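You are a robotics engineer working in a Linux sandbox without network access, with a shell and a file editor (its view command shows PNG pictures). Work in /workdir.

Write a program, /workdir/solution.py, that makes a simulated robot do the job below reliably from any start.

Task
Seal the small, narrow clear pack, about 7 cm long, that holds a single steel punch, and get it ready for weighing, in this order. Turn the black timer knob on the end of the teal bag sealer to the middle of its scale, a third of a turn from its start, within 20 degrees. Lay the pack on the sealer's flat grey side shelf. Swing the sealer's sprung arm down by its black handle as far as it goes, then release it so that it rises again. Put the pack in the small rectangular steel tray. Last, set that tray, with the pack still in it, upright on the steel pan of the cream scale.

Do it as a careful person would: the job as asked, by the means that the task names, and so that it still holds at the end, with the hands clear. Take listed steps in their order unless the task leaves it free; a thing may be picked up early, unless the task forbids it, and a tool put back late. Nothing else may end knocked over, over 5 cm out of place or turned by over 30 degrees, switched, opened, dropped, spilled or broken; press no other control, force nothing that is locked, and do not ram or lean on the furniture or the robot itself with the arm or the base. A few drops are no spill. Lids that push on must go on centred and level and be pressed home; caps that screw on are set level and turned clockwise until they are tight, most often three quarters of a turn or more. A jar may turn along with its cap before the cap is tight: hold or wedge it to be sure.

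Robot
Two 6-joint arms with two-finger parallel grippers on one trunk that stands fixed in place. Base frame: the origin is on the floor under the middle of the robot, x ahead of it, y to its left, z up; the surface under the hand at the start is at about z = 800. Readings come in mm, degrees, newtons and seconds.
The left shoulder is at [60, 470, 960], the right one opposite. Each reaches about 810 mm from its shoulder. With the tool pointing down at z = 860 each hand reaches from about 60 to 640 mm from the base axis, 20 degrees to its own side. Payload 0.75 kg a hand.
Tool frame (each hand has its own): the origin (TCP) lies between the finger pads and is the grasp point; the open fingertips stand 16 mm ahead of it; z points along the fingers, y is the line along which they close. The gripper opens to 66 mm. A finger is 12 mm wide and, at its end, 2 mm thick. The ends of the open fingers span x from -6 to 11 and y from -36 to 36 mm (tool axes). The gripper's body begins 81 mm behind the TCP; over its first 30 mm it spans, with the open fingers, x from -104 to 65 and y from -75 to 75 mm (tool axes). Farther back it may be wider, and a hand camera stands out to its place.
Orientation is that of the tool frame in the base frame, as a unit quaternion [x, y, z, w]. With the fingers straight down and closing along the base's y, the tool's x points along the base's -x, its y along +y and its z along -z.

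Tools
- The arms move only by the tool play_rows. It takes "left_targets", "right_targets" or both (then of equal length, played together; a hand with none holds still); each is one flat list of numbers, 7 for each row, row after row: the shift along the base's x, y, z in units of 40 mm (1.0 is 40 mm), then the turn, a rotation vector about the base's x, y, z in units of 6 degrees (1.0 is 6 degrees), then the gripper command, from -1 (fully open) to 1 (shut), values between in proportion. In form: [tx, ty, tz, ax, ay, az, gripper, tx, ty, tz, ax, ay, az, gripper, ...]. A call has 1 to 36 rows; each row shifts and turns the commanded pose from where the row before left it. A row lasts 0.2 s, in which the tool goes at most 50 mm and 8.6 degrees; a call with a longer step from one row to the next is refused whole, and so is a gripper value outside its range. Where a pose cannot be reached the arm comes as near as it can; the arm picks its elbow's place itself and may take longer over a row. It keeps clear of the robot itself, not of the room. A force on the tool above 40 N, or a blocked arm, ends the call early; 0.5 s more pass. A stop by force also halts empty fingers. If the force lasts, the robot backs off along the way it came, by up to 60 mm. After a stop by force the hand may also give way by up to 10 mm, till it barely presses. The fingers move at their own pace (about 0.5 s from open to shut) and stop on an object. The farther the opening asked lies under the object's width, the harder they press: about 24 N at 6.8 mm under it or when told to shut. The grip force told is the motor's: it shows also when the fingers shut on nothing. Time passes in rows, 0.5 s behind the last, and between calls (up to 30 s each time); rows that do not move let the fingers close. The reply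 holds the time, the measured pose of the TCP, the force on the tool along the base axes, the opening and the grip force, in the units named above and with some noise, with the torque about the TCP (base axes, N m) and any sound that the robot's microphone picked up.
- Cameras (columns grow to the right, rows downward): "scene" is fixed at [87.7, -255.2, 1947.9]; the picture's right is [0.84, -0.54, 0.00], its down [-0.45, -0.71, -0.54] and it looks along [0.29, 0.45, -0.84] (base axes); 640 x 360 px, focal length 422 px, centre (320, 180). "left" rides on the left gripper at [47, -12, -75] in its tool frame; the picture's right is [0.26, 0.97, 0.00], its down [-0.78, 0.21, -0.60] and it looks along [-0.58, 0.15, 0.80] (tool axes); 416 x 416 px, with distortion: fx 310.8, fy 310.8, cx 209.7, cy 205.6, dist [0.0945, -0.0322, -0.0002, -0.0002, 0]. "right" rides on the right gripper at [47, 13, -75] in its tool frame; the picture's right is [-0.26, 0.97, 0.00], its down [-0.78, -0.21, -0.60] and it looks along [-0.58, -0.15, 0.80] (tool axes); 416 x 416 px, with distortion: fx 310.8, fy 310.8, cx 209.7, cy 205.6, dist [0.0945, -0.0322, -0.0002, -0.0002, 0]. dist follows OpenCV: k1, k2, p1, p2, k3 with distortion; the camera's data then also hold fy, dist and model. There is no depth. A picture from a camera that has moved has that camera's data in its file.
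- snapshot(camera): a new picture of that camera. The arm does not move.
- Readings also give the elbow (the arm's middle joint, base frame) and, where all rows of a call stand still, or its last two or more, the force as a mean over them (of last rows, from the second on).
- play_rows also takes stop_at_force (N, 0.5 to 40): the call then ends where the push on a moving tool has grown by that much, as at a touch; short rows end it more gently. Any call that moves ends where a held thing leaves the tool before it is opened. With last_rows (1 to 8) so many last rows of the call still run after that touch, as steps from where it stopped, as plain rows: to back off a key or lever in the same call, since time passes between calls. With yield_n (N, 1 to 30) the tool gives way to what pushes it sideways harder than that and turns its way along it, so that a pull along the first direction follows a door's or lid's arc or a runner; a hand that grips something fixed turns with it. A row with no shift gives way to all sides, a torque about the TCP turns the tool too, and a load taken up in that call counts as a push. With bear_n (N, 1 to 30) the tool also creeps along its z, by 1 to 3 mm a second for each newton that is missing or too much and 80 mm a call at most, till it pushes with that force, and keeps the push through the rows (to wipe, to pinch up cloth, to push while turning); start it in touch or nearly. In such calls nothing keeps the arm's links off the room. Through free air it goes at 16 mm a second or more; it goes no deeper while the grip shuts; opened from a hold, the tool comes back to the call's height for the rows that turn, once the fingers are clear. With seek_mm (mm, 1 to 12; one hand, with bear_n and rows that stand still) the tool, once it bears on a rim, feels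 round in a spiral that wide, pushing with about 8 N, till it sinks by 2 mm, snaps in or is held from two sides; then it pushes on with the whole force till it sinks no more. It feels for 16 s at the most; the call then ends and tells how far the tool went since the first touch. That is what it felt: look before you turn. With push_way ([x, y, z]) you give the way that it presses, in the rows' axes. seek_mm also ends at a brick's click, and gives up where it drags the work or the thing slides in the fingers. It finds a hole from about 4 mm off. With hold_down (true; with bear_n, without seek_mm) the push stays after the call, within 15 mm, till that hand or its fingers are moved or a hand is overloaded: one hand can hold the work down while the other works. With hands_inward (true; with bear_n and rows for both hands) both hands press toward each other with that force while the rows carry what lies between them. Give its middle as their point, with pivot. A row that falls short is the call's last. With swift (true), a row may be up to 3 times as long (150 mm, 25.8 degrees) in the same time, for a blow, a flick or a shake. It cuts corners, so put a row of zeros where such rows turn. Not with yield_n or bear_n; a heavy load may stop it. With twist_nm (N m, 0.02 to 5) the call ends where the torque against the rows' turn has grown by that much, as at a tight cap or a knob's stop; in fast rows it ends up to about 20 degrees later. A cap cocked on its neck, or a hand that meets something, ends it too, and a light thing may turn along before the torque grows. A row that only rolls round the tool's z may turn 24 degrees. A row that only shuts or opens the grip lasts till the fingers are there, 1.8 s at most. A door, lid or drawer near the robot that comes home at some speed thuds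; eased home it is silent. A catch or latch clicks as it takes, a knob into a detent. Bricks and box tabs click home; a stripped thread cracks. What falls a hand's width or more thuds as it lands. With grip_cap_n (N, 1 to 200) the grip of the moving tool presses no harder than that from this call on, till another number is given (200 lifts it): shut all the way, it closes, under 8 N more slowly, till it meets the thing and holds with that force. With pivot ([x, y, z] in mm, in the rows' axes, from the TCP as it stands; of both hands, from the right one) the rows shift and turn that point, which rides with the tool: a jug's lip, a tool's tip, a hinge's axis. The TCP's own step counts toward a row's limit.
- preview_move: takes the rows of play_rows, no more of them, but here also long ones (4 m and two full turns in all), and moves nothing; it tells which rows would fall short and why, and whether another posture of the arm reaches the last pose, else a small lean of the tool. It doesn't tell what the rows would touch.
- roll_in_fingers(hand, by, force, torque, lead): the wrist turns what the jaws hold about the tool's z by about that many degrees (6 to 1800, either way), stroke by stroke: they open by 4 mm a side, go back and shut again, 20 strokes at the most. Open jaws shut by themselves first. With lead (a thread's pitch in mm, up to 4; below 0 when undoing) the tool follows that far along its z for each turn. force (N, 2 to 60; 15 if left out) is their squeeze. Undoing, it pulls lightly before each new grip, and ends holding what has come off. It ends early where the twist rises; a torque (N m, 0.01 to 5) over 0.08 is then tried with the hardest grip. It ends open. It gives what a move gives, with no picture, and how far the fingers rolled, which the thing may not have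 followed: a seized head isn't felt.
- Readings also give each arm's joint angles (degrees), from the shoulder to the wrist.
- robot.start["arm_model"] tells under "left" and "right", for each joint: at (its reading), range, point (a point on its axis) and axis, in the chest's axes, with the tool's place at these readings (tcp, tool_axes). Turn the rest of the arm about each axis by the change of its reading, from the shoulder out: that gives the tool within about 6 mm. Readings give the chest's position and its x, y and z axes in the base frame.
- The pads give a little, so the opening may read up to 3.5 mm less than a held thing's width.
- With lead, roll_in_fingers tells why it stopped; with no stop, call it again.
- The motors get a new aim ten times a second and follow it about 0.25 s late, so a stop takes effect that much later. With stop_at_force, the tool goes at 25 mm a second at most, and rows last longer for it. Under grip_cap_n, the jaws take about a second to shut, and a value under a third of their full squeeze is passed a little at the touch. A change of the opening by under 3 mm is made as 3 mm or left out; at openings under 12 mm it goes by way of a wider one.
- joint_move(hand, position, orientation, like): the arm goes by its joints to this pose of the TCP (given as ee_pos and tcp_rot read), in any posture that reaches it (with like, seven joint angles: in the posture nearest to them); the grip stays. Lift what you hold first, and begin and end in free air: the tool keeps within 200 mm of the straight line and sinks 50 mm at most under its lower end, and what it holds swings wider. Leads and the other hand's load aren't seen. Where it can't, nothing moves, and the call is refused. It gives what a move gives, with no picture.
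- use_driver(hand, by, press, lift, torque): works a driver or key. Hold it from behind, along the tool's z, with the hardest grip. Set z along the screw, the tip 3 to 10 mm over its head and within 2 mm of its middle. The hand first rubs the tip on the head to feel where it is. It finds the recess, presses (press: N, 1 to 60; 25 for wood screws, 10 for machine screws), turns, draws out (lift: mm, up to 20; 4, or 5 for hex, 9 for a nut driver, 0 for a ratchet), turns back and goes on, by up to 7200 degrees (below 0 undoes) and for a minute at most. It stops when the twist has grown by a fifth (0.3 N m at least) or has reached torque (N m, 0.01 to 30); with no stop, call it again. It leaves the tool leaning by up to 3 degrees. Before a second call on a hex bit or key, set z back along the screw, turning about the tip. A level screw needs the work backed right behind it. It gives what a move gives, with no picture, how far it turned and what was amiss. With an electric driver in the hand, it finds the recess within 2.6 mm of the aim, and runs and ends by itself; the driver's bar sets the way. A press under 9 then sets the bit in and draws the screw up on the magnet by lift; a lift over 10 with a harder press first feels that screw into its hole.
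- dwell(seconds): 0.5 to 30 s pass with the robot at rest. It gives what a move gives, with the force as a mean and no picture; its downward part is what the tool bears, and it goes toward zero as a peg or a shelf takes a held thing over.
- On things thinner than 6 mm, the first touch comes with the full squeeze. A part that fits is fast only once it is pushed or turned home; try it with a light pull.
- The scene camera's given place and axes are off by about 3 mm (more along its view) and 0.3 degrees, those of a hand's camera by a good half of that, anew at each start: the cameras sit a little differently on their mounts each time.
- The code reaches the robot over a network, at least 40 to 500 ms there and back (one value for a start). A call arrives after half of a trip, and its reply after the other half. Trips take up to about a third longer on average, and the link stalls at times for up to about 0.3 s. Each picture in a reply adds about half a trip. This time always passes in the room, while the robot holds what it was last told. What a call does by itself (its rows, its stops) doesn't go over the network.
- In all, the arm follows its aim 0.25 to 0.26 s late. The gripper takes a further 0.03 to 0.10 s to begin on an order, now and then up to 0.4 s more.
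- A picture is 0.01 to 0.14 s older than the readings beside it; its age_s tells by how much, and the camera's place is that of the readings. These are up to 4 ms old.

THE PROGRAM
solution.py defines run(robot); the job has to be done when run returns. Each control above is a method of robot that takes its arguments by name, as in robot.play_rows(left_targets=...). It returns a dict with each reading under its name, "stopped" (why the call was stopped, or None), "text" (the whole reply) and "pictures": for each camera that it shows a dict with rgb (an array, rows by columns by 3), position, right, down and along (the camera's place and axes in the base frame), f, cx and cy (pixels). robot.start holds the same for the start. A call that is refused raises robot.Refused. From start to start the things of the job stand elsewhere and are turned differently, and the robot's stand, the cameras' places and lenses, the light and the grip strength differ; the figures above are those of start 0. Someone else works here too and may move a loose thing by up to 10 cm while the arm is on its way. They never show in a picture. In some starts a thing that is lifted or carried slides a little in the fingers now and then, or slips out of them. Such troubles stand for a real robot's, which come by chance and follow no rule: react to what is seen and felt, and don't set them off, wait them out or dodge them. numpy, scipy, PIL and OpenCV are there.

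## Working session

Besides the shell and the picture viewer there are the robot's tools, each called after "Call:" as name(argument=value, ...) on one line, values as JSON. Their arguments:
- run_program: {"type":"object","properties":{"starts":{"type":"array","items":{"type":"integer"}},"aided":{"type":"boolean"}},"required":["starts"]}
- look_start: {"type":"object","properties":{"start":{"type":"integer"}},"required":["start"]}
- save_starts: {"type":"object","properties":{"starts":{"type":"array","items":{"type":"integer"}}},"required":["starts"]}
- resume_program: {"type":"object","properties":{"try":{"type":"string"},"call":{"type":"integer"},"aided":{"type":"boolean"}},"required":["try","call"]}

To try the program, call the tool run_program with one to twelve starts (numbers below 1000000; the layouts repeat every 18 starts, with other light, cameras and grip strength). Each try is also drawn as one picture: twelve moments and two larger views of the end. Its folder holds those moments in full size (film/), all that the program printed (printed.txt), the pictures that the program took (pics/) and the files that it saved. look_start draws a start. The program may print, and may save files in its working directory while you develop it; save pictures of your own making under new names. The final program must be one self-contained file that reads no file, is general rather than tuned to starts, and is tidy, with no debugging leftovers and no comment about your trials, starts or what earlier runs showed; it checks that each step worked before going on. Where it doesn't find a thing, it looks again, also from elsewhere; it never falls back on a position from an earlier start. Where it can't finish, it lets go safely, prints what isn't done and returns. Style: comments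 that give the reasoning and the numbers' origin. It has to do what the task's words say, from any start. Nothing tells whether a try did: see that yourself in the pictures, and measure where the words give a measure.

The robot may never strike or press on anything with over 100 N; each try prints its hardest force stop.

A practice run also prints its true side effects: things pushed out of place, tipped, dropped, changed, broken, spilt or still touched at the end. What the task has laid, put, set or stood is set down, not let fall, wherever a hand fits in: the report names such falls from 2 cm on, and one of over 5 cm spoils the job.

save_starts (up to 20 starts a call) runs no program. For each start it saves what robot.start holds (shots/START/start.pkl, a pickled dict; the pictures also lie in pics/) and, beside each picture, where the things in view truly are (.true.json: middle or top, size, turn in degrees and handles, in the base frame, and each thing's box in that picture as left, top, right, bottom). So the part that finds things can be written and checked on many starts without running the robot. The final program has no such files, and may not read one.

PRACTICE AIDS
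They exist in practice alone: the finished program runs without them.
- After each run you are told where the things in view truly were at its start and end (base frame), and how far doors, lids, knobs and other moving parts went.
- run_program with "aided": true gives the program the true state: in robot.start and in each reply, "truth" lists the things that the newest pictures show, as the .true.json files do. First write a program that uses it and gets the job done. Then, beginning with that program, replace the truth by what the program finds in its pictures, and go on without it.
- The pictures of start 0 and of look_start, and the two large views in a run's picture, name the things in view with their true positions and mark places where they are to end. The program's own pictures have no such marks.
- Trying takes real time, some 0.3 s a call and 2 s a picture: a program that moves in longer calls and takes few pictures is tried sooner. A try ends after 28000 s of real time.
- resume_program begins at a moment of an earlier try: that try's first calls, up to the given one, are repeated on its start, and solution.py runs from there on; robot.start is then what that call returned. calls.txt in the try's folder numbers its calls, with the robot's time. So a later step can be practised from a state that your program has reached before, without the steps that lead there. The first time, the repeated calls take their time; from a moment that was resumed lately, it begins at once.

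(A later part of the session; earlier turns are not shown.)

```bash
cd /workdir; cat src/e_planning.py src/f_arm.py
```

```text
# ---------------------------------------------------------------------------- planning

HOVER = 40.0  # height above a grip from which the hand goes straight down, and to which it lifts


class Choices:
    """A stack of poses, each with a cost. A cost of 1 is about that of a pose at some limit."""

    def __init__(self, poses, costs):
        self.poses, self.costs = poses, np.asarray(costs, float)


def flat_choices(frame, spots, yaws):
    """Every pairing of a spot (x, y, z, cost) with a yaw (degrees, cost), both given in a frame."""
    table = np.array([(*spot, *yaw) for spot in spots for yaw in yaws], float)
    return Choices(frame * Frame.flat(table[:, :3], table[:, 4]), table[:, 3] + table[:, 5])


def leaning_grips(places, floor):
    """Grips at places (x, y, yaw, cost) of a thing, with the fingertips down on its floor.

    The hand leans along the thing only, so that its jaws stay upright. Leaning gives it reach, but
    from 45 degrees on its camera comes down to the surface.
    """
    x, y, yaw, cost, pitch = np.array([(*place, pitch) for place in places for pitch in range(0, 51, 5)], float).T
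    axes = tool_axes(yaw, pitch)
    origins = np.c_[x, y, 0 * x] - 8 * axes[:, :, 2]  # the part of the pads that grips lies 8 mm ahead of the TCP
    origins[:, 2] = floor - axes[:, 2] @ (6, 0, 16)
    return Choices(Frame(origins, axes), cost)


class Cargo:
    """A thing to be carried.

    It is gripped at places (see leaning_grips), with the fingertips so high as floor. Slack lists by how much
    (skew, tilt, roll) the hand may take it off its proper grip. The fingers come at it by opening, hold it
    with force and then stand within held; they let go to release. It fills balls (x, y, z, radius).
    """

    def __init__(self, name, places, floor, slack, opening, force, held, release, balls):
        self.name, self.floor, self.grips = name, floor, leaning_grips(places, floor)
        skew, tilt, roll = np.array(slack, float).T
        self.slack = Choices(Frame([0, 0, 0], turn(Z, skew) @ turn(X, roll) @ turn(Y, tilt)),
                             np.abs(skew) / 20 + np.abs(tilt) / 25 + np.abs(roll) / 10)
        self.opening, self.force, self.held, self.release = opening, force, held, release
        self.balls = np.array(balls, float)

    def load(self, grip):
        return np.c_[grip.local(self.balls[:, :3]), self.balls[:, 3]]


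# The pack is soft and keeps a dent from about 7 N on; at 5 N the fingers stand 11 to 15 mm apart on it.
# It turns into line as they shut, and in so light a grip it tips level as it is set down.
PACK = Cargo("pack", [(0, 0, 0, 0), (0, 0, 180, 0)], floor=0.0,
             slack=grid((-15, 0, 15), (-15, 0, 15), (-20, -10, 0, 10, 20)),
             opening=64, force=5, held=(4, 32), release=30, balls=[(x, 0, 15, 15) for x in (-24, 0, 24)])
# The tray is wider than the jaws, so they pinch a wall; held by a long wall it droops least.
TRAY = Cargo("tray", [(0, side * (TRAY_HALF[1] - 1), yaw, 0) for side in (-1, 1) for yaw in (0, 180)]
             + [(side * (TRAY_HALF[0] - 1), 0, yaw, 1.5) for side in (-1, 1) for yaw in (90, 270)],
             floor=TRAY_FLOOR, slack=[(0, 0, 0)], opening=24, force=200, held=(1, 8), release=20,
             balls=[(x * TRAY_HALF[0], y * TRAY_HALF[1], 3, 3) for x, y in grid((-1, 0, 1), (-1, 0, 1))])


def lean(tools):
    """By how much the fingers lean forward from straight down."""
    return np.degrees(np.arctan2(-tools.axes[..., 2, 0], -tools.axes[..., 2, 2]))


def rate_poses(hand, tools, opening, boxes, touching=()):
    """Postures for a stack of tool poses and their costs, by wrist side, with nearness to boxes counted in."""
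    joints, costs = postures(hand, tools)
    able = np.isfinite(costs)
    if able.any():
        costs[able] += 2 * unease(clearance(hand, joints[able], opening, boxes, touching), 25)
    return joints, costs


def rate_grips(hand, things, grips, opening, boxes, touching):
    """Postures and costs, by (wrist side, grip, thing's pose), for hovering over a thing and going down to it."""
    grip, thing = np.indices((len(grips), len(things.poses))).reshape(2, -1)
    tools = things.poses[thing] * grips[grip]
    joints, above = postures(hand, tools + HOVER * Z)
    costs = np.maximum(above, rate_poses(hand, tools, opening, boxes, touching)[1]) + things.costs[thing]
    costs += ((lean(tools) - 15) / 55) ** 2
    return joints.reshape(2, len(grips), -1, 6), costs.reshape(2, len(grips), -1)


def level_ways(start, end):
    """Corners of ways between two hovering poses that turn mainly about the upright, the plainest first."""
    spin = wrap(bearing(end.axes[:, 1]) - bearing(start.axes[:, 1]))
    for rise, back in ((0, 0), (0, 60), (45, 0), (80, 0), (0, 140), (80, 100)):
        for degrees in (spin, spin - 360 * np.sign(spin)):
            if abs(degrees) < 250:
                height = max(start.origin[2], end.origin[2]) + rise
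                first, last = (Frame([*pose.origin[:2], height], pose.axes) for pose in (start, end))
                yield [first, Frame((first.origin + last.origin) / 2 - back * X, turn(Z, degrees / 2) @ start.axes), last, end]


def plan_way(hand, joints, end, opening, boxes, load):
    """Corners of a level way from a posture to a pose of the tool that keeps arm and load clear, or None."""
    start = forward(hand, joints)[1]
    need = min(12.0, clearance(hand, joints[None], opening, boxes, load=load)[0] - 3)
    for corners in level_ways(start, end):
        along = follow(hand, joints, start.through(corners, 10, 3))
        if along is not None and clearance(hand, along, opening, boxes, load=load).min() > need:
            return corners
    return None


SUPPORTS = ("bench", "shelf", "scale", "tray", "pack")  # what the fingertips may come down on or beside


def supports(poses, boxes):
    """Names of the boxes that things so placed lie on or in."""
    return [name for name in SUPPORTS if name in boxes and (boxes[name].distance(poses.origin) < 6).any()]


def plan_placing(hand, joints, cargo, grip, goals, boxes):
    """For a hand that hovers with its cargo: the best of the goals and the way to above it, or None."""
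    targets, costs = rate_grips(hand, goals, Frame.join([grip]), cargo.release, boxes, supports(goals.poses, boxes))
    side = int(joints[4] < 0)
    costs = costs[side, 0] + np.abs(targets[side, 0] - joints).max(axis=1) / 400
    for index in np.argsort(costs)[:min(5, np.isfinite(costs).sum())]:
        goal = goals.poses[index]
        corners = plan_way(hand, joints, goal * grip + HOVER * Z, cargo.release, boxes, cargo.load(grip))
        if corners:
            return goal, corners
    return None


class Plan:
    """Which hand takes a cargo by which grip, so as to bring it to one of the goals.

    Tool is the hand's pose as it grips, and joints its posture as it hovers above.
    """

    def __init__(self, cargo, goals, cost, hand, joints, grip, tool):
        self.cargo, self.goals, self.cost = cargo, goals, cost
        self.hand, self.joints, self.grip, self.tool = hand, joints, grip, tool


def plan_taking(cargo, pose, goals, boxes, hands=HANDS, extra=lambda tools: 0.0):
    """The best way to take a thing so that it can then be carried to one of the goals, or None.

    Extra gives further costs for a stack of tool poses.
    """
    starts = Choices(pose * cargo.slack.poses, cargo.slack.costs)
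    grips, plans = cargo.grips.poses, []
    for hand in hands:
        joints, taking = rate_grips(hand, starts, grips, cargo.opening, boxes, supports(starts.poses, boxes))
        placing = rate_grips(hand, goals, grips, cargo.release, boxes, supports(goals.poses, boxes))[1].min(axis=2)
        costs = taking + (placing + cargo.grips.costs + extra(pose * grips))[..., None]
        plans += [Plan(cargo, goals, costs[side, g, s], hand, joints[side, g, s], grips[g], starts.poses[s] * grips[g])
                  for side, g, s in np.argwhere(np.isfinite(costs))]
    for plan in sorted(plans, key=lambda plan: plan.cost)[:25]:
        if plan_placing(plan.hand, plan.joints, cargo, plan.grip, goals, boxes):
            return plan
    return None


def with_onward_costs(cargo, stops, goals, boxes, most=np.inf):
    """The stops, each dearer by what it will cost to take the thing from there on to the goals."""
    onward = stops.costs + most
    for hand in HANDS:
        taking = rate_grips(hand, stops, cargo.grips.poses, cargo.opening, boxes,
                            supports(stops.poses, boxes))[1]
        placing = rate_grips(hand, goals, cargo.grips.poses, cargo.release, boxes, supports(goals.poses, boxes))[1]
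        onward = np.minimum(onward, (taking + (placing.min(axis=2) + cargo.grips.costs)[..., None]).min(axis=(0, 1)))
    return Choices(stops.poses, onward)


def bench_goals(sealer, cargo, boxes):
    """Free places on the bench between the robot and the scale, where a thing can change hands or grip."""
    goals = flat_choices(sealer, [(x, y, 0, 0) for x, y in grid((10, 60, 110), range(-480, -150, 60))],
                         [(yaw, 0) for yaw in range(0, 360, 30)])
    outline = goals.poses(cargo.balls[:, None, :3])
    gap = np.min([box.distance(outline) for name, box in boxes.items() if name != "bench"], axis=(0, 1))
    return Choices(goals.poses, unease(gap - cargo.balls[0, 3] - 10, 30))


def shelf_goals(sealer):
    """On the shelf's middle or a little toward the robot: 35 mm or more from its rim and clear of the jaws."""
    spots = [(x, y, SHELF_Z, (189 - x) / 150 + ((y + 80) / 40) ** 2) for x in (145, 165, 189) for y in (-110, -95, -80)]
    return flat_choices(sealer, spots, [(yaw, 0) for yaw in range(0, 360, 15)])


def tray_goals(tray):
    """Lengthwise in the tray, whose floor leaves the pack 21 mm at each end and 16 at each side."""
    yaws = [(end + skew, (skew / 16) ** 2) for end in (0, 180) for skew in (-16, -8, 0, 8, 16)]
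    return flat_choices(tray, [(x, 0, TRAY_FLOOR, abs(x) / 25) for x in (-8, 0, 8)], yaws)


def pan_goals(scale):
    """Near the pan's middle: within 21 mm of it the tray stays on the pan however it is turned."""
    spots = [(0, 0, PAN_Z, 0)] + [(*spot, PAN_Z, 0.4) for spot in ring(15.0, np.arange(0, 360, 45))]
    return flat_choices(scale, spots, [(yaw, 0) for yaw in range(0, 360, 15)])


def knob_tool(sealer, pitch, twist, back):
    """The tool with its pads on the knob, turned with it by twist, then drawn back along the fingers."""
    # The knob is too low for a level hand. With the pads' middle 6 mm in front of the knob's, the leaning
    # fingers cover most of it and stay 4 mm off the panel.
    return sealer * Frame(KNOB - 6 * X, turn(X, twist) @ tool_axes(0, pitch)) * Frame(-(8 + back) * Z)


def plan_knob(sealer, boxes):
    """Hand, wrist side, pitch and middle twist with which strokes of 60 degrees come easiest."""
    options = []
    for hand, pitch, middle in itertools.product(HANDS, (40, 45, 50, 55), (-15, -8, 0, 8, 15)):
        tools = Frame.join([knob_tool(sealer, pitch, middle + twist, back) for back, twist in
                            [(back, twist) for back in (0, 30) for twist in range(-30, 31, 10)] + [(70, 0)]])
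        joints, costs = rate_poses(hand, tools, 44, boxes, ("knob", "body", "bench"))
        spread = np.ptp(joints, axis=1).max(axis=1)  # large where the wrist would have to go round its stop
        costs = costs.max(axis=1) + (spread / 150) ** 4 + abs(middle) / 30 + abs(pitch - 50) / 20
        options += [(costs[side], hand, side, pitch, middle) for side in (0, 1)]
    cost, *choice = min(options)
    if cost > 20:
        raise Trouble("no hand reaches the knob")
    return choice


def handle_tool(sealer, axes, swing):
    """The tool with its shut fingertips on top of the handle, when that is swung down by so much."""
    return Frame(sealer(HINGE + turn(-Y, swing) @ (HANDLE_TOP - HINGE)) - 16 * axes[:, 2], axes)


def plan_lever(sealer, boxes):
    """Hand, posture above the handle and tool axes with which the sealer's arm is easiest to press."""
    yaw, pitch = grid(range(-90, 91, 15), (0, 10, 20, 30)).T
    axes, options = tool_axes(sealer.yaw + yaw, pitch), []
    for hand in HANDS:
        rated = [rate_poses(hand, Frame.join([handle_tool(sealer, a, swing) for a in axes]), 0,
                            {**boxes, **sealer_parts(sealer, max(swing, 0))}, ("handle", "lever", "jaw", "body"))
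                 for swing in (-9, 0, 8, 16, LEVER_SWING)]
        joints, costs = (np.array(part) for part in zip(*rated))
        costs = costs.max(axis=0) + np.ptp(joints, axis=0).max(axis=2) / 100 + (pitch / 40) ** 2 + np.abs(yaw) / 200
        side, best = np.unravel_index(costs.argmin(), costs.shape)
        options.append((costs[side, best], hand, joints[0, side, best], axes[best]))
    cost, *choice = min(options)
    if np.isinf(cost):
        raise Trouble("no hand reaches the handle")
    return choice


# ----------------------------------------------------------------------------- the arms

class Arm:
    """One arm. Its joints stick and sag, so it keeps track of the commanded pose beside the pose as read."""

    def __init__(self, robot, hand):
        self.robot, self.hand = robot, hand
        self.opening = WIDE_OPEN  # as commanded
        self.cargo = self.grip = None  # what it holds, and the tool's pose in that thing's frame
        self.read(robot.start)
        self.mount = self.pose.inverse() * View(robot.start["pictures"][hand]).eye

    def read(self, reply, command=None):
        self.pose = Frame(reply[f"{self.hand}_ee_pos"], Rotation.from_quat(reply[f"{self.hand}_tcp_rot"]).as_matrix())
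        self.joints = np.delete(reply[f"{self.hand}_joint angles"], 2) * JOINT_SIGNS[self.hand]  # the third is a dummy
        self.width = reply[f"{self.hand}_grip_width"]
        self.force = np.array(reply[f"{self.hand}_wrist_force"])
        self.stopped = reply.get("stopped")
        self.command = self.pose if command is None or self.stopped else command  # a stop resets the command

    @property
    def side(self):
        return int(self.joints[4] < 0)

    @property
    def load(self):
        return self.cargo.load(self.grip) if self.cargo else ()

    def holds(self, cargo):
        return cargo.held[0] < self.width < cargo.held[1]

    def send(self, commands, **options):
        """Play a row for each of a stack of commanded poses."""
        poses = Frame.join([self.command, commands])
        turns = turn_vector(poses.axes[1:] @ poses.axes[:-1].swapaxes(1, 2))
        rows = np.c_[np.diff(poses.origin, axis=0) / 40, turns / 6, np.full(len(turns), 1 - 2 * self.opening / WIDE_OPEN)]
        for first in range(0, len(rows), 36):
            part = rows[first:first + 36]
            self.read(self.robot.play_rows(**{f"{self.hand}_targets": part.ravel().tolist()}, **options), poses[first + len(part)])
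            if self.stopped:
                break
        let_go = "left the tool" in (self.stopped or "")
        if self.cargo and (let_go or not self.holds(self.cargo)):
            name, self.cargo = self.cargo.name, None
            raise Trouble(f"the {name} slipped out of the fingers")
        if self.stopped and not let_go:
            raise Trouble(f"the {self.hand} arm was {self.stopped}")

    def play(self, *corners, mm=18, degrees=4.5):
        """Move in straight lines through poses. The steps leave a row room for crossing the bands of friction."""
        joints = postures(self.hand, Frame.join([self.command, self.pose, self.pose.through(corners, mm, degrees)]))[0][self.side]
        commands = forward(self.hand, leading(self.hand, joints[1:], wrap(joints[0] - joints[1])))[1]
        self.send(self.command.through([commands[i] for i in range(len(commands))], 48, 8.4))

    def reach(self, goal, within=5.0, mm=18):
        """Move straight to a pose and correct what is left over."""
        for _ in range(4):
            if self.pose.distance(goal) < within and self.pose.angle(goal) < 1 + within / 2:
                break
            self.play(goal, mm=mm)
        if self.pose.distance(goal) > 20:
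            raise Trouble(f"the {self.hand} hand does not get where it should")

    def follow(self, corners):
        for corner in corners:
            self.reach(corner, 8)

    def go(self, joints, boxes):
        """Take up a posture by a free way. Short legs keep the robot's own planner on that way."""
        corners = [self.joints, *route(self.hand, self.joints, joints, self.opening, boxes)]
        for start, end in zip(corners, corners[1:]):
            for posture in leading(self.hand, between(start, end, 75), 0):
                tool = forward(self.hand, posture)[1]
                self.read(self.robot.joint_move(
                    hand=self.hand, position=tool.origin.tolist(), orientation=Rotation.from_matrix(tool.axes).as_quat().tolist(),
                    like=np.insert(posture * JOINT_SIGNS[self.hand], 2, 0).tolist()), tool)
                if self.stopped:
                    raise Trouble(f"the {self.hand} arm was {self.stopped}")

    def open(self, opening):
        self.cargo = None
        if abs(opening - self.opening) > 1:
            self.opening = opening
            self.send(self.command, grip_cap_n=200)

    def shut(self, force):
        self.opening = 0.0
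        for _ in range(4):  # a light grip shuts slowly
            before = self.width
            self.send(self.command, grip_cap_n=force)
            if before - self.width < 1:
                break

    def press_down(self, lowest, give):
        """Go on down by steps of 3 mm until the hand stays behind by give.

        Returns by how much it did, or None if it got down to the height lowest. The force reading is mostly
        friction, 4 to 7 N on the way down, but a hand that is under way follows each further step in full
        until it meets something. From then on each mm that it stays behind is about 1.7 N.
        """
        behind = []
        while self.pose.origin[2] > lowest:
            aim = self.pose.origin[2] - 3
            self.send(self.command + -3 * Z)
            behind.append(self.pose.origin[2] - aim)
            if sum(behind[-4:]) > give and behind[-1] > 1.5 and (self.force[2] > 7.5 or sum(behind) > 30):
                return sum(behind[-4:])
        return None

    def lower(self, tool, level):
        """Come down from above a pose until the fingertips, or what they hold, rest on a level.

        Returns by how much they met something before that level, as read.
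        """
        tips = tool(grid((-6, 6), (-self.width / 2, self.width / 2), (16,)))
        tool = tool + (level - tips[:, 2].min()) * Z
        for height in (24, 11):  # heights read up to 9 mm wrong
            self.play(tool + height * Z, mm=6)
        pressed = self.press_down(tool.origin[2] - 20, 3.5)
        if pressed is None:
            raise Trouble(f"the {self.hand} hand met nothing where it came down")
        early = self.pose.origin[2] - tool.origin[2]
        self.send(self.command + (pressed + 3) * Z)  # takes the push off without lifting the hand
        return early

    def masked(self, view, tool):
        """Mark where fingers and load hide the room from the hand's camera."""
        view.tool = tool
        for side in (-1, 1):
            view.hide(tool(finger_outline(side, self.width, 2.5)))
        if self.cargo:
            view.hide(tool(self.grip.local(grid((-36, 36), (-12, 12), (3, 34)))))
        return view

    def view(self):
        view = View(self.robot.snapshot(camera=self.hand)["pictures"][self.hand])
        return self.masked(view, view.eye * self.mount.inverse())

    def vantages(self, points, axes, distance, boxes):
        """Poses with one of these tool axes from which the camera sees points well, the best first, with postures."""
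        view = View(self.robot.start["pictures"][self.hand])
        self.masked(view, view.eye * self.mount.inverse())
        centre = points.mean(axis=0)
        spots = grid(range(-80, 21, 20), range(-60, 61, 20), distance * np.array([1, 1.25, 1.6, 2.1]))  # of centre, tool frame
        which, spot = np.indices((len(axes.costs), len(spots))).reshape(2, -1)
        tools = Frame(centre, axes.poses.axes[which]) * Frame(-spots[spot])
        seen = view.sees(view.tool((points - tools.origin[:, None]) @ tools.axes)).mean(axis=1)
        ray = centre + np.linspace(0.25, 1, 6)[:, None, None] * (tools(self.mount.origin) - centre)
        blocked = np.any([box.distance(ray) < 8 for name, box in boxes.items() if name not in ("bench", "pack", "tray")], axis=(0, 1))
        joints, costs = postures(self.hand, tools)
        costs += axes.costs[which] + 8 * (1 - seen) + 4 * blocked + 1.5 * np.linalg.norm(spots[spot], axis=1) / distance
        if self.cargo:
            costs[1 - self.side] = np.inf
        side, index = np.unravel_index(np.argsort(costs, axis=None)[:min(1500, np.isfinite(costs).sum())], costs.shape)
        if not len(index):
            return []
        joints = joints[side, index]
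        gap = clearance(self.hand, joints, self.width, boxes, load=self.load)
        costs = costs[side, index] + 2 * unease(gap - 14, 16) + np.abs(joints - self.joints).max(axis=1) / 300
        return [(tools[index[i]], joints[i]) for i in np.argsort(costs)[:8] if np.isfinite(costs[i])]
```

```bash
cd /workdir; cat src/c_view.py src/d_finders.py
```

```text
# ---------------------------------------------------------------------------- pictures

class View:
    """A picture with its camera. For a hand's camera, tool is that hand's pose as read."""

    def __init__(self, picture, tool=None):
        self.rgb = np.asarray(picture["rgb"], np.float32)
        self.eye = Frame(picture["position"], np.array([picture[k] for k in ("right", "down", "along")]).T)
        self.focal = picture["f"]
        self.centre = np.array([picture["cx"], picture["cy"]])
        self.radial = picture["dist"][:2] if "dist" in picture else (0.0, 0.0)
        self.tool = tool
        self.free = np.ones(self.rgb.shape[:2], np.float32)  # 0 where the robot hides the room
        # Logarithms make contrasts independent of exposure; the offset keeps grain in the dark small.
        self.grey = np.log(self.rgb.mean(axis=2) + 25)

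    def project(self, points):
        local = self.eye.local(points)
        plane = local[..., :2] / np.maximum(local[..., 2:], 1.0)
        r2 = np.minimum((plane ** 2).sum(axis=-1, keepdims=True), 1.2)  # the lens model ends at the corners
        return self.centre + self.focal * plane * (1 + self.radial[0] * r2 + self.radial[1] * r2 ** 2)

    def on_level(self, pixels, height):
        """Where the rays of pixels meet a level; for the scene camera, which has no distortion."""
        rays = np.c_[(pixels - self.centre) / self.focal, np.ones(len(pixels))] @ self.eye.axes.T
        return self.eye.origin + rays * (height - self.eye.origin[2]) / rays[:, 2:]

    def paint(self, canvas, points, value):
        """Fill the outline of a convex body, to a sixteenth of a pixel."""
        outline = cv2.convexHull(np.round(16 * self.project(points).clip(-2000, 2000)).astype(np.int32))
        cv2.fillConvexPoly(canvas, outline, value, cv2.LINE_AA, 4)

    def hide(self, points):
        self.paint(self.free, points, 0.0)

    def hide_balls(self, centres, radii):
        for pixel, depth, radius in zip(self.project(centres), self.eye.local(centres)[:, 2], radii):
            cv2.circle(self.free, tuple(int(p) for p in pixel), int(self.focal * radius / depth) + 1, 0.0, -1)

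    @staticmethod
    def sample(image, pixels):
        """The image's values at pixels (any shape ending in 2), zero outside it."""
        return ndimage.map_coordinates(image, np.moveaxis(pixels[..., ::-1], -1, 0), order=1)

    def sees(self, points):
        return self.sample(self.free, self.project(points)) > 0.99

    def colours(self):
        """Red, green and blue without the camera's colour cast; most of the room is grey."""
        cast = np.median((self.rgb + 1) / (self.rgb.mean(axis=2, keepdims=True) + 1), axis=(0, 1))
        return np.moveaxis(self.rgb / cast, 2, 0)

    def teal(self):
        """1 on the sealer's paint, which has half as much red as green and about as much blue; 0 on grey or blue."""
        red, green, blue = self.colours()
        chroma = (green - red - 1.5 * np.abs(blue - 1.05 * green)) / (green + 25)
        return np.clip((chroma - 0.04) / 0.16, 0, 1)


def blur(image, pixels):
    return cv2.GaussianBlur(image, (0, 0), pixels)


def finger_outline(side, opening, margin):
    """Corners of one finger in the tool frame: a wedge 12 mm wide at its tip and 60 mm at its root."""
    sections = ((16, 6, 2), (-40, 26, 23), (-55, 30, 24))  # z, half width, thickness
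    return np.array([(sx * (half + margin), side * (opening / 2 + y), z + margin)
                     for z, half, thick in sections for sx in (-1, 1) for y in (-margin, thick + margin)])


class Edges:
    """Points on a thing's edges in its own frame, each with the edge's direction and its contrast.

    Contrast is +1 where the picture gets brighter to the right of that direction, -1 where it
    gets darker, and 0 where it may do either.
    """

    def __init__(self):
        self.points, self.ways, self.contrast = np.zeros((0, 3)), np.zeros((0, 3)), np.zeros(0)

    def add(self, corners, contrast=0, spacing=3.0, keep=lambda points, ways: slice(None)):
        corners = np.asarray(corners, float)
        run = np.r_[0, np.cumsum(np.linalg.norm(np.diff(corners, axis=0), axis=1))]
        marks = np.linspace(0, run[-1], int(run[-1] / spacing) + 2)
        ends = np.stack([np.interp(marks, run, c) for c in corners.T], axis=1)
        points, ways = (ends[1:] + ends[:-1]) / 2, np.diff(ends, axis=0)
        ways /= np.linalg.norm(ways, axis=1, keepdims=True)
        kept = keep(points, ways)
        self.points = np.vstack([self.points, points[kept]])
        self.ways = np.vstack([self.ways, ways[kept]])
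        self.contrast = np.r_[self.contrast, np.full(len(points[kept]), contrast)]
        return self

    def in_view(self, view, pose):
        """Pixels of the points and unit normals to the right of the edges."""
        pixels = view.project(pose(self.points))
        along = view.project(pose(self.points + self.ways)) - pixels
        along /= np.linalg.norm(along, axis=1, keepdims=True) + 1e-9
        return pixels, np.stack([-along[:, 1], along[:, 0]], axis=1)


class Sighting:
    """A thing's pose as one picture shows it.

    The hand's true orientation differs from the read one by a turn about the fingertips, so in the
    read frame the whole room seems turned about them by tilt. Pose is the thing with that turn
    taken out: where the readings will put the fingertips once they are at the thing.
    """

    def __init__(self, view, pose, tilt=np.zeros(3)):
        self.view, self.pose, self.tilt, self.support = view, pose, tilt, 0.0

    def seeming(self):
        if self.view.tool is None:
            return self.pose
        return self.pose.turned(turn(self.tilt, 1), self.view.tool.origin)

    def changed(self, step):
        """Moved by step: a shift, a turn about the upright, and more tilt."""
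        pose = Frame.flat(self.pose.origin + step[:3], self.pose.yaw + step[3])
        return Sighting(self.view, pose, self.tilt + step[4:])


def edge_strength(view, image, pixels, normals, contrast, offsets):
    """How well an edge shows at each offset along each normal; NaN where it cannot be seen."""
    spots = pixels[:, None] + normals[:, None] * offsets[None, :, None]
    ahead, behind = spots + normals[:, None], spots - normals[:, None]
    rise = view.sample(image, ahead) - view.sample(image, behind)
    strength = np.where(contrast[:, None] == 0, np.abs(rise), rise * contrast[:, None])
    seen = np.minimum(view.sample(view.free, ahead), view.sample(view.free, behind)) > 0.99
    return np.where(seen, strength, np.nan)


def slide_edges(start, edges, image, span):
    """The sighting, up to span across the view from a first one, that lies best on the edges in the image."""
    view = start.view
    pixels, normals = edges.in_view(view, start.seeming())
    size = view.eye.local(start.pose(edges.points))[:, 2].mean() / view.focal  # of a pixel
    shifts = grid(*[np.arange(-span, span, 4 * size)] * 2)
    ahead, behind = (pixels + shifts[:, None] / size + side * normals for side in (5, -5))
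    rise = view.sample(image, ahead) - view.sample(image, behind)
    rise = np.where(edges.contrast == 0, np.abs(rise), rise * edges.contrast)
    seen = np.minimum(view.sample(view.free, ahead), view.sample(view.free, behind)) > 0.99
    best = shifts[(rise.clip(-0.3, 0.6) * seen).sum(axis=1).argmax()]
    return Sighting(view, start.pose + view.eye.axes[:, :2] @ best, start.tilt)


def fit_edges(start, edges, image, doubt, reaches, faint):
    """Pull a sighting onto the edges in the image, looking ever less far (reaches, in pixels).

    Doubt is the spread of each of the seven numbers of Sighting.changed before the fit, and faint
    the least contrast that counts as an edge. The result's support is the share of the visible
    points that lie on an edge.
    """
    view, step = start.view, np.zeros(7)
    for reach in reaches:
        pixels, normals = edges.in_view(view, start.changed(step).seeming())
        offsets = np.arange(-reach, reach + 0.1, 0.5)
        strength = edge_strength(view, image, pixels, normals, edges.contrast, offsets)
        seen = ~np.isnan(strength[:, len(offsets) // 2])
        strength = np.nan_to_num(strength)
        best = (strength * (1 - 0.5 * (offsets / reach) ** 2)).argmax(axis=1)
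        miss, found = offsets[best], strength[np.arange(len(best)), best]
        slopes = np.stack([((view.project(start.changed(step + d).seeming()(edges.points)) - pixels)
                            * normals).sum(axis=1) / 0.1 for d in 0.1 * np.eye(7)], axis=1)
        change = np.zeros(7)
        for _ in range(6):  # least squares that let go of the points which disagree
            rest = miss - slopes @ change
            weight = seen * np.clip(found / faint - 0.5, 0, 1) / (1 + (rest / (0.25 * reach + 0.3)) ** 2) ** 2
            weight = weight / 4  # neighbouring points err alike
            change = np.linalg.solve(slopes.T * weight @ slopes + np.diag(doubt ** -2.0),
                                     slopes.T * weight @ miss - step / doubt ** 2)
        step = step + change
    result = start.changed(step)
    on_edge = seen & (found > faint) & (np.abs(miss - slopes @ change) < 1.6)
    result.support = on_edge.sum() / max(seen.sum(), 0.4 * len(seen))
    return result


WELL_FITTED = 0.77  # a right fit has a support of 0.83 or more, a wrong one less than 0.7


def fit_from_all_round(view, pose, edges, image, doubt, faint, axis, span):
    """The best of many fits. The readings may be 25 mm and 6 degrees off, too far for one fit to find its way."""
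    ray = pose(edges.points).mean(axis=0) - view.eye.origin
    starts = [Sighting(view, pose + depth * ray / np.linalg.norm(ray), tilt * axis)
              for depth, tilt in grid(range(-24, 25, 8), (-5, 0, 5))]
    return max((fit_edges(slide_edges(start, edges, image, span), edges, image, doubt, (12, 9, 6, 4, 3, 2), faint)
                for start in starts), key=lambda seen: seen.support)


def on_dial(x, radius, degrees):
    """Points round the knob's axis in the sealer's frame, clockwise from straight up."""
    up, right = np.moveaxis(ring(np.asarray(radius, float)[..., None], degrees), -1, 0)
    return np.stack([np.full_like(up, x), -right, KNOB[2] + up], axis=-1)


def find_dial(view, sealer):
    """Fit the white label and the black knob on the sealer's end. Returns a sighting and the pointer's angle."""
    # Teal, shadow and the knob are all poor in red. Closing wipes the print off the label.
    red = blur(np.log(view.rgb[..., 0] + 15), 1.0)
    red = cv2.morphologyEx(red, cv2.MORPH_CLOSE, np.ones((3, 3), np.uint8))
    half = LABEL_HALF_WIDTH
    edges = Edges().add([(PANEL_X, y, z) for y, z in ((half, LABEL_LOW), (half, LABEL_HIGH), (-half, LABEL_HIGH),
                                                      (-half, LABEL_LOW), (half, LABEL_LOW))], +1, 2.0)
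    eye = sealer.local(view.eye.origin)

    def faces_eye(points, _):
        return ((points - KNOB) * (eye - points))[:, 1:].sum(axis=1) > 0

    circle = np.arange(0, 361, 10)
    edges.add(on_dial(KNOB_FACE_X, KNOB_RADIUS, circle), -1, 2.0, lambda p, w: ~faces_eye(p, w))
    edges.add(on_dial(PANEL_X, KNOB_RADIUS, circle), -1, 2.0, faces_eye)

    seen = fit_from_all_round(view, sealer, edges, red, np.array([15, 15, 15, 0.01, 4, 4, 4]), 0.08, view.eye.axes[:, 2], 45)

    # The pointer is the one white line on the knob's face.
    angles = np.arange(-180, 180, 2.0)
    face = on_dial(KNOB_FACE_X, np.linspace(4, 8.5, 8)[:, None], angles[None])
    light = view.sample(view.grey, view.project(seen.seeming()(face))).mean(axis=0)
    light -= np.median(light)
    if light.max() < 0.2:
        return seen, None
    return seen, bearing(np.maximum(light - light.max() / 2, 0) @ ring(1.0, angles))


def sealer_match(view, teal, sealer, swing=0.0):
    """How well the picture agrees with a sealer so placed: the balance in pixels, and as a share of its paint."""
    black = np.clip((np.median(view.grey[::4, ::4]) - view.grey - 0.3) / 0.4, 0, 1) * (1 - teal)
    paint, dark = np.zeros((2, *teal.shape), np.uint8)
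    for name, box in sealer_parts(sealer, swing).items():
        corners = box.corners(-2)  # smooth painting adds about 2 mm all round
        view.paint(paint, corners, 255 * (name in ("body", "hinge", "lever")))
        view.paint(dark, corners, 255 * (name in ("knob", "handle")))
    balance = ((paint * (2 * teal - 1) + dark * (2 * black - 1)) * view.free).sum()
    return balance / 255, balance / max((paint * view.free).sum(), 1)


def find_sealer(view):
    """Fit the sealer's boxes to the teal and the black in the scene picture."""
    teal = view.teal() * view.free
    spots = view.on_level(np.argwhere(teal > 0.6)[:, ::-1], BENCH_Z + SHELF_Z)
    if len(spots) < 200:
        return None
    spots = spots[np.linalg.norm(spots - np.median(spots, axis=0), axis=1) < 280]  # leaves out small teal things
    middle = spots.mean(axis=0) - SHELF_Z * Z
    length = np.linalg.eigh(np.cov(spots[:, :2].T))[1][:, 1]

    def pose(numbers):  # turning it about its middle keeps the numbers independent; a third of a degree is as 1 mm
        return Frame.flat(middle + [*numbers[:2], 0], numbers[2] / 3) * Frame(-210 * X)

    def misfit(numbers):
        return -sealer_match(view, teal, pose(numbers))[0]

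    def refine(numbers, size):
        simplex = numbers + size * np.vstack([-np.ones(3) / 3, np.eye(3)])
        return minimize(misfit, numbers, method="Nelder-Mead",
                        options={"initial_simplex": simplex, "xatol": size / 20, "fatol": np.inf}).x

    fits = [refine(np.array([0, 0, 3 * (bearing(length) + yaw)]), 40) for yaw in (-8, 8, 172, 188)]
    sealer = pose(refine(min(fits, key=misfit), 8))
    return sealer if sealer_match(view, teal, sealer)[1] > 0.6 else None


def find_handle(view, sealer):
    """The sealer's pose, moved sideways to where a hand's picture shows its black handle, if that is clear."""
    handle, shifts = sealer_parts(sealer)["handle"], np.arange(-28, 29)
    green = np.log(view.rgb[..., 1] + 25)  # in which the teal body below it is light too

    def shade(*ys):
        strips = handle.frame(grid(range(-326, -311, 2), ys, [handle.high[2] - 4]))
        pixels = view.project(strips + shifts[:, None, None] * sealer.axes[:, 1])
        return view.sample(green, pixels).mean(axis=1)

    contrast = np.minimum(shade(-30, -27, -24), shade(24, 27, 30)) - np.maximum(shade(-20, -17, -14), shade(14, 17, 20))
    if contrast.max() < 0.25:
        return sealer
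    return sealer * Frame(shifts[contrast > 0.8 * contrast.max()].mean() * Y)


class TopView:
    """A square of one level as if seen from straight above; rows run along the frame's x."""

    def __init__(self, view, frame, half, pixel):
        marks = np.arange(-half, half + pixel, pixel)
        self.pixel = pixel
        self.points = frame.origin + marks[:, None, None] * frame.axes[:, 0] + marks[:, None] * frame.axes[:, 1]
        self.pixels = view.project(self.points).astype(np.float32)
        self.seen = cv2.erode(np.float32(self.of(view.free) > 0.99), np.ones((3, 3)))

    def of(self, image):
        return cv2.remap(image, self.pixels, None, cv2.INTER_LINEAR)

    def slopes(self, image):
        """How steeply the image changes along x and along y, for each mm."""
        return [np.abs(slope) for slope in np.gradient(self.of(image), self.pixel)]

    def mean(self, image, x, y, length, width, unseen=0.0):
        """For each spot, the mean over a rectangle whose middle lies at x, y from it."""
        size = [2 * int(side / self.pixel / 2) + 1 for side in (width, length)]
        mean = cv2.blur(np.float32(np.where(self.seen, image, unseen)), size)
        return np.roll(mean, (-round(x / self.pixel), -round(y / self.pixel)), axis=(0, 1))


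def sweep(view, centre, radius, rim, yaws, pixel, rate):
    """Rate every place within radius of centre at every yaw; returns (rating, pose) of the peaks, best first.

    Rim is how far beyond a place the rating looks.
    """
    peaks = []
    for yaw in yaws:
        top = TopView(view, Frame.flat(centre, yaw), radius + rim, pixel)
        rating = np.float32(rate(top))
        peak = (rating == cv2.dilate(rating, np.ones((15, 15)))) & (rating > 0)
        peak &= np.linalg.norm(top.points - centre, axis=2) <= radius
        peaks += [(value, point, yaw) for value, point in zip(rating[peak], top.points[peak])]
    kept = []
    for value, point, yaw in sorted(peaks, key=lambda peak: -peak[0]):
        if all(np.linalg.norm(point - other.origin) > 25 for _, other in kept):
            kept.append((value, Frame.flat(point, yaw)))
            if len(kept) == 6:
                break
    return kept


def rate_outline(top, image, across, along, plain):
    """How well straight edges show, on the whole and at their weakest.

    Across lists the edges that cross x, each as (x, y, length); along, those that run with it.
    Plain is the slope of an edge that leaves no doubt.
    """
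    by_x, by_y = top.slopes(image)
    edge_x, edge_y = (np.clip((a - b) / plain, 0, 1) for a, b in ((by_x, by_y), (by_y, by_x)))
    wide = 2 * top.pixel
    sides = [top.mean(edge_x, x, y, wide, length, 0.15) for x, y, length in across]
    sides += [top.mean(edge_y, x, y, length, wide, 0.15) for x, y, length in along]
    return np.exp(np.mean(np.log(np.array(sides) + 0.02), axis=0))


def find_scale(view, sealer):
    """The scale in a picture from afar, by its pan's four edges and the outline of the keys beside it, or None."""
    view, (x, y) = copy.deepcopy(view), PAN_HALF
    for box in sealer_parts(sealer).values():
        view.hide(box.corners(4))

    def rate(top):
        return rate_outline(top, view.grey, [(-x, 0, 190), (x, 0, 190), (148, 0, 190)],
                            [(0, -y, 170), (0, y, 170), (121, -y, 45), (121, y, 45)], 0.03)

    # The edges that show lie about 5 mm below the pan's top. The scale rates 0.33 or more.
    peaks = sweep(view, WORK_MIDDLE + (150, 0, PAN_Z - 5), 330, 190, np.arange(0, 360, 4), 4.0, rate)
    return next((pose + (5 - PAN_Z) * Z for rating, pose in peaks if rating > 0.27), None)


def find_trays(view, centre, radius, yaws, pixel):
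    """Places where the tray may stand on the level of centre, by the four straight parts of its rim."""
    x, y = TRAY_HALF - 1

    def rate(top):
        return rate_outline(top, view.grey, [(-x, 0, 56), (x, 0, 56)],
                            [(sx * 27, sy * y, 54) for sx in (-1, 1) for sy in (-1, 1)], 0.03)

    return [(rating, pose + -TRAY_RIM * Z) for rating, pose in sweep(view, centre + TRAY_RIM * Z, radius, 75, yaws, pixel, rate)]


def tray_outline(inset, height):
    corners = [(TRAY_HALF - TRAY_CORNER) * np.sign(ring(1.0, first + 45))
               + ring(TRAY_CORNER - inset, first + np.arange(0, 91, 15)) for first in range(0, 360, 90)]
    corners = np.vstack(corners + [corners[0][0]])
    return np.c_[corners, np.full(len(corners), height)]


# The rim, and the fold round the floor, which shows from inside and from outside.
TRAY_EDGES = Edges().add(tray_outline(0.9, TRAY_RIM), spacing=2.0).add(tray_outline(2.0, 2.5), spacing=3.0)


def find_tray_close(view, expected, radius, spread):
    """The tray in a hand's picture, up to radius and spread degrees from a pose, or None."""
    yaws = expected.yaw + np.arange(-spread, spread + 1, 4)
    image, doubt = blur(view.grey, 0.8), np.array([20, 20, 8, 10, 3, 3, 0.01])
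    rough = [pose for _, pose in find_trays(view, expected.origin, radius, yaws, 1.5)[:2]]
    fits = [fit_from_all_round(view, pose, TRAY_EDGES, image, doubt, 0.05, view.eye.axes[:, 0], 25) for pose in rough]
    return max((seen for seen in fits if seen.support > WELL_FITTED), key=lambda seen: seen.support, default=None)


def find_packs(view, centre, radius):
    """Places where the pack may lie on the level of centre, in the scene picture.

    There the film hardly shows, but the punch's highlights make a bar of fine detail that stops at
    both ends, with an even, light surface all round it.
    """
    detail = np.sqrt(blur((view.grey - blur(view.grey, 1.2)) ** 2, 0.7))
    light = np.percentile(view.grey, 75)  # the bench
    calm = np.median(detail[np.abs(view.grey - light) < 0.1])

    def rate(top):
        busy, grey, unseen = np.log(top.of(detail) + calm), top.of(view.grey), np.log(3 * calm)
        bar = [top.mean(busy, x, 0, 20, 10, unseen) for x in (-19, 0, 19)]
        ends = [top.mean(busy, x, y, 16, 10, unseen) for x in (-52, 52) for y in (-8, 0, 8)]
        sides = [top.mean(busy, 0, y, 50, 8, unseen) for y in (-17, 17)]
        shades = [top.mean(grey, x, y, 20, 10, light) for x, y in ((-22, -14), (-22, 14), (22, -14), (22, 14), (0, 0))]
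        inside = (np.min(bar, axis=0) + np.mean(bar, axis=0)) / 2
        around = np.maximum(np.max(ends, axis=0), np.mean(sides, axis=0))
        uneven = np.maximum(np.ptp(shades, axis=0) - 0.2, 0)
        dark = np.maximum(light - np.min(shades, axis=0) - 0.4, 0)
        return inside - around - 2 * uneven - dark

    peaks = sweep(view, centre + PUNCH_HEIGHT * Z, radius, 65, np.arange(0, 180, 7.5), 2.0, rate)
    return [(rating, pose + -PUNCH_HEIGHT * Z) for rating, pose in peaks]


PACK_SEEN = 0.65  # from close by the pack rates 0.75 or more; edges, shadows and stains stay under 0.65


def find_packs_close(view, expected, radius, spread):
    """Places where the pack may lie, up to radius and spread degrees from a pose, in a hand's picture.

    Lying flat it shows as the striped punch, on edge as crumpled film. Either is a colourless bar of
    fine detail on a calm surface. Only its near end counts, for the film's height smears the far one.
    """
    detail = np.log(blur(np.abs(blur(view.grey, 0.8) - blur(view.grey, 2.0)), 1.5) + 0.004)
    red, green, _ = view.colours()
    coloured = np.clip(np.abs(blur((red - green) / (green + 25), 3.0)) / 0.06 - 1, 0, 1)
    calm = np.percentile(detail[view.free > 0.99], 30)
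    busy = np.clip(detail - calm, 0, 1.6)

    def rate(top):
        around, inside = top.of(busy), top.of(busy * (1 - coloured))
        bar = [top.mean(inside, x, 0, 20, 12) for x in (-30, -10, 10)]
        end = [top.mean(around, -52, y, 14, 12, 0.5) for y in (-10, 0, 10)]
        sides = [top.mean(around, -15, y, 50, 10, 0.5) for y in (-21, 21)]
        return (np.min(bar, axis=0) + np.mean(bar, axis=0) - np.max(end, axis=0) - np.mean(sides, axis=0)) / 2

    def middle(punch):  # a flat pack's middle is 7 mm from its punch, on the side where the film's rim shows
        left, right = (view.sample(busy * view.free, view.project(punch(grid(range(-30, 21), side * np.arange(12, 27), [0]))))
                       for side in (1, -1))
        return punch * Frame([0, 7 * np.tanh((left.mean() - right.mean()) / 0.2), -PUNCH_HEIGHT])

    away = bearing(expected.origin - view.eye.origin)
    yaws = away + wrap(expected.yaw - away + np.arange(-spread, spread + 1, 5), 180)
    peaks = sweep(view, expected.origin + PUNCH_HEIGHT * Z, radius, 65, yaws, 1.0, rate)
    return [(rating, middle(punch)) for rating, punch in peaks]


def find_pack_in_tray(tray):
    """The pack's pose in the frame of a sighted tray, or None. From then on the view leaves out the tray's edges."""
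    pose, view = tray.seeming(), tray.view
    view.hide_balls(pose(TRAY_EDGES.points), np.full(len(TRAY_EDGES.points), 2.5))
    for rating, pack in find_packs_close(view, pose + TRAY_FLOOR * Z, 35, 35):
        x, y, _ = pose.local(pack.origin)
        if rating > PACK_SEEN and abs(x) < 30 and abs(y) < 28:  # any farther out, the punch would lie on the rim
            return Frame.flat([x, y, TRAY_FLOOR], pack.yaw - pose.yaw)
    return None


def find_punch_end(view, pack):
    """How far along and across from a pose the punch lies, seen from between the lowered fingers, and a rating.

    Its flat end is a circle of known size, which tells the distance even from a grazing angle.
    """
    # Doubling the angle of the picture's slope makes edges count alike whichever side is the brighter.
    down, right = np.gradient(blur(view.grey, 1.3))
    slope = ndimage.gaussian_filter(((right + 1j * down) / (np.hypot(right, down) + 0.006)) ** 2, 0.7) * view.free
    spots = grid(np.arange(-27, 28, 1.5), np.arange(-26, 26, 0.4), np.arange(-4, 6, 0.4))
    centres = pack(spots + [-PUNCH_LENGTH / 2, 0, PUNCH_HEIGHT])
    pixels, across, up = (view.project(centres + step) @ [1, 1j] for step in (0, pack.axes[:, 1], Z))
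    across, up = across - pixels, up - pixels
    circle = ring(PUNCH_RADIUS, np.arange(0, 360, 10))
    rating = np.zeros(len(spots))
    for y, z in circle:
        rim, tangent = pixels + y * across + z * up, y * up - z * across
        rows, columns = (np.rint(part).astype(int).clip(0, size - 1) for part, size in zip((rim.imag, rim.real), slope.shape))
        rating -= (slope[rows, columns] * tangent.conj() / tangent).real / len(circle)
    best = (rating - ((spots / [80, 80, 15]) ** 2).sum(axis=1)).argmax()
    return spots[best, :2], rating[best]
```

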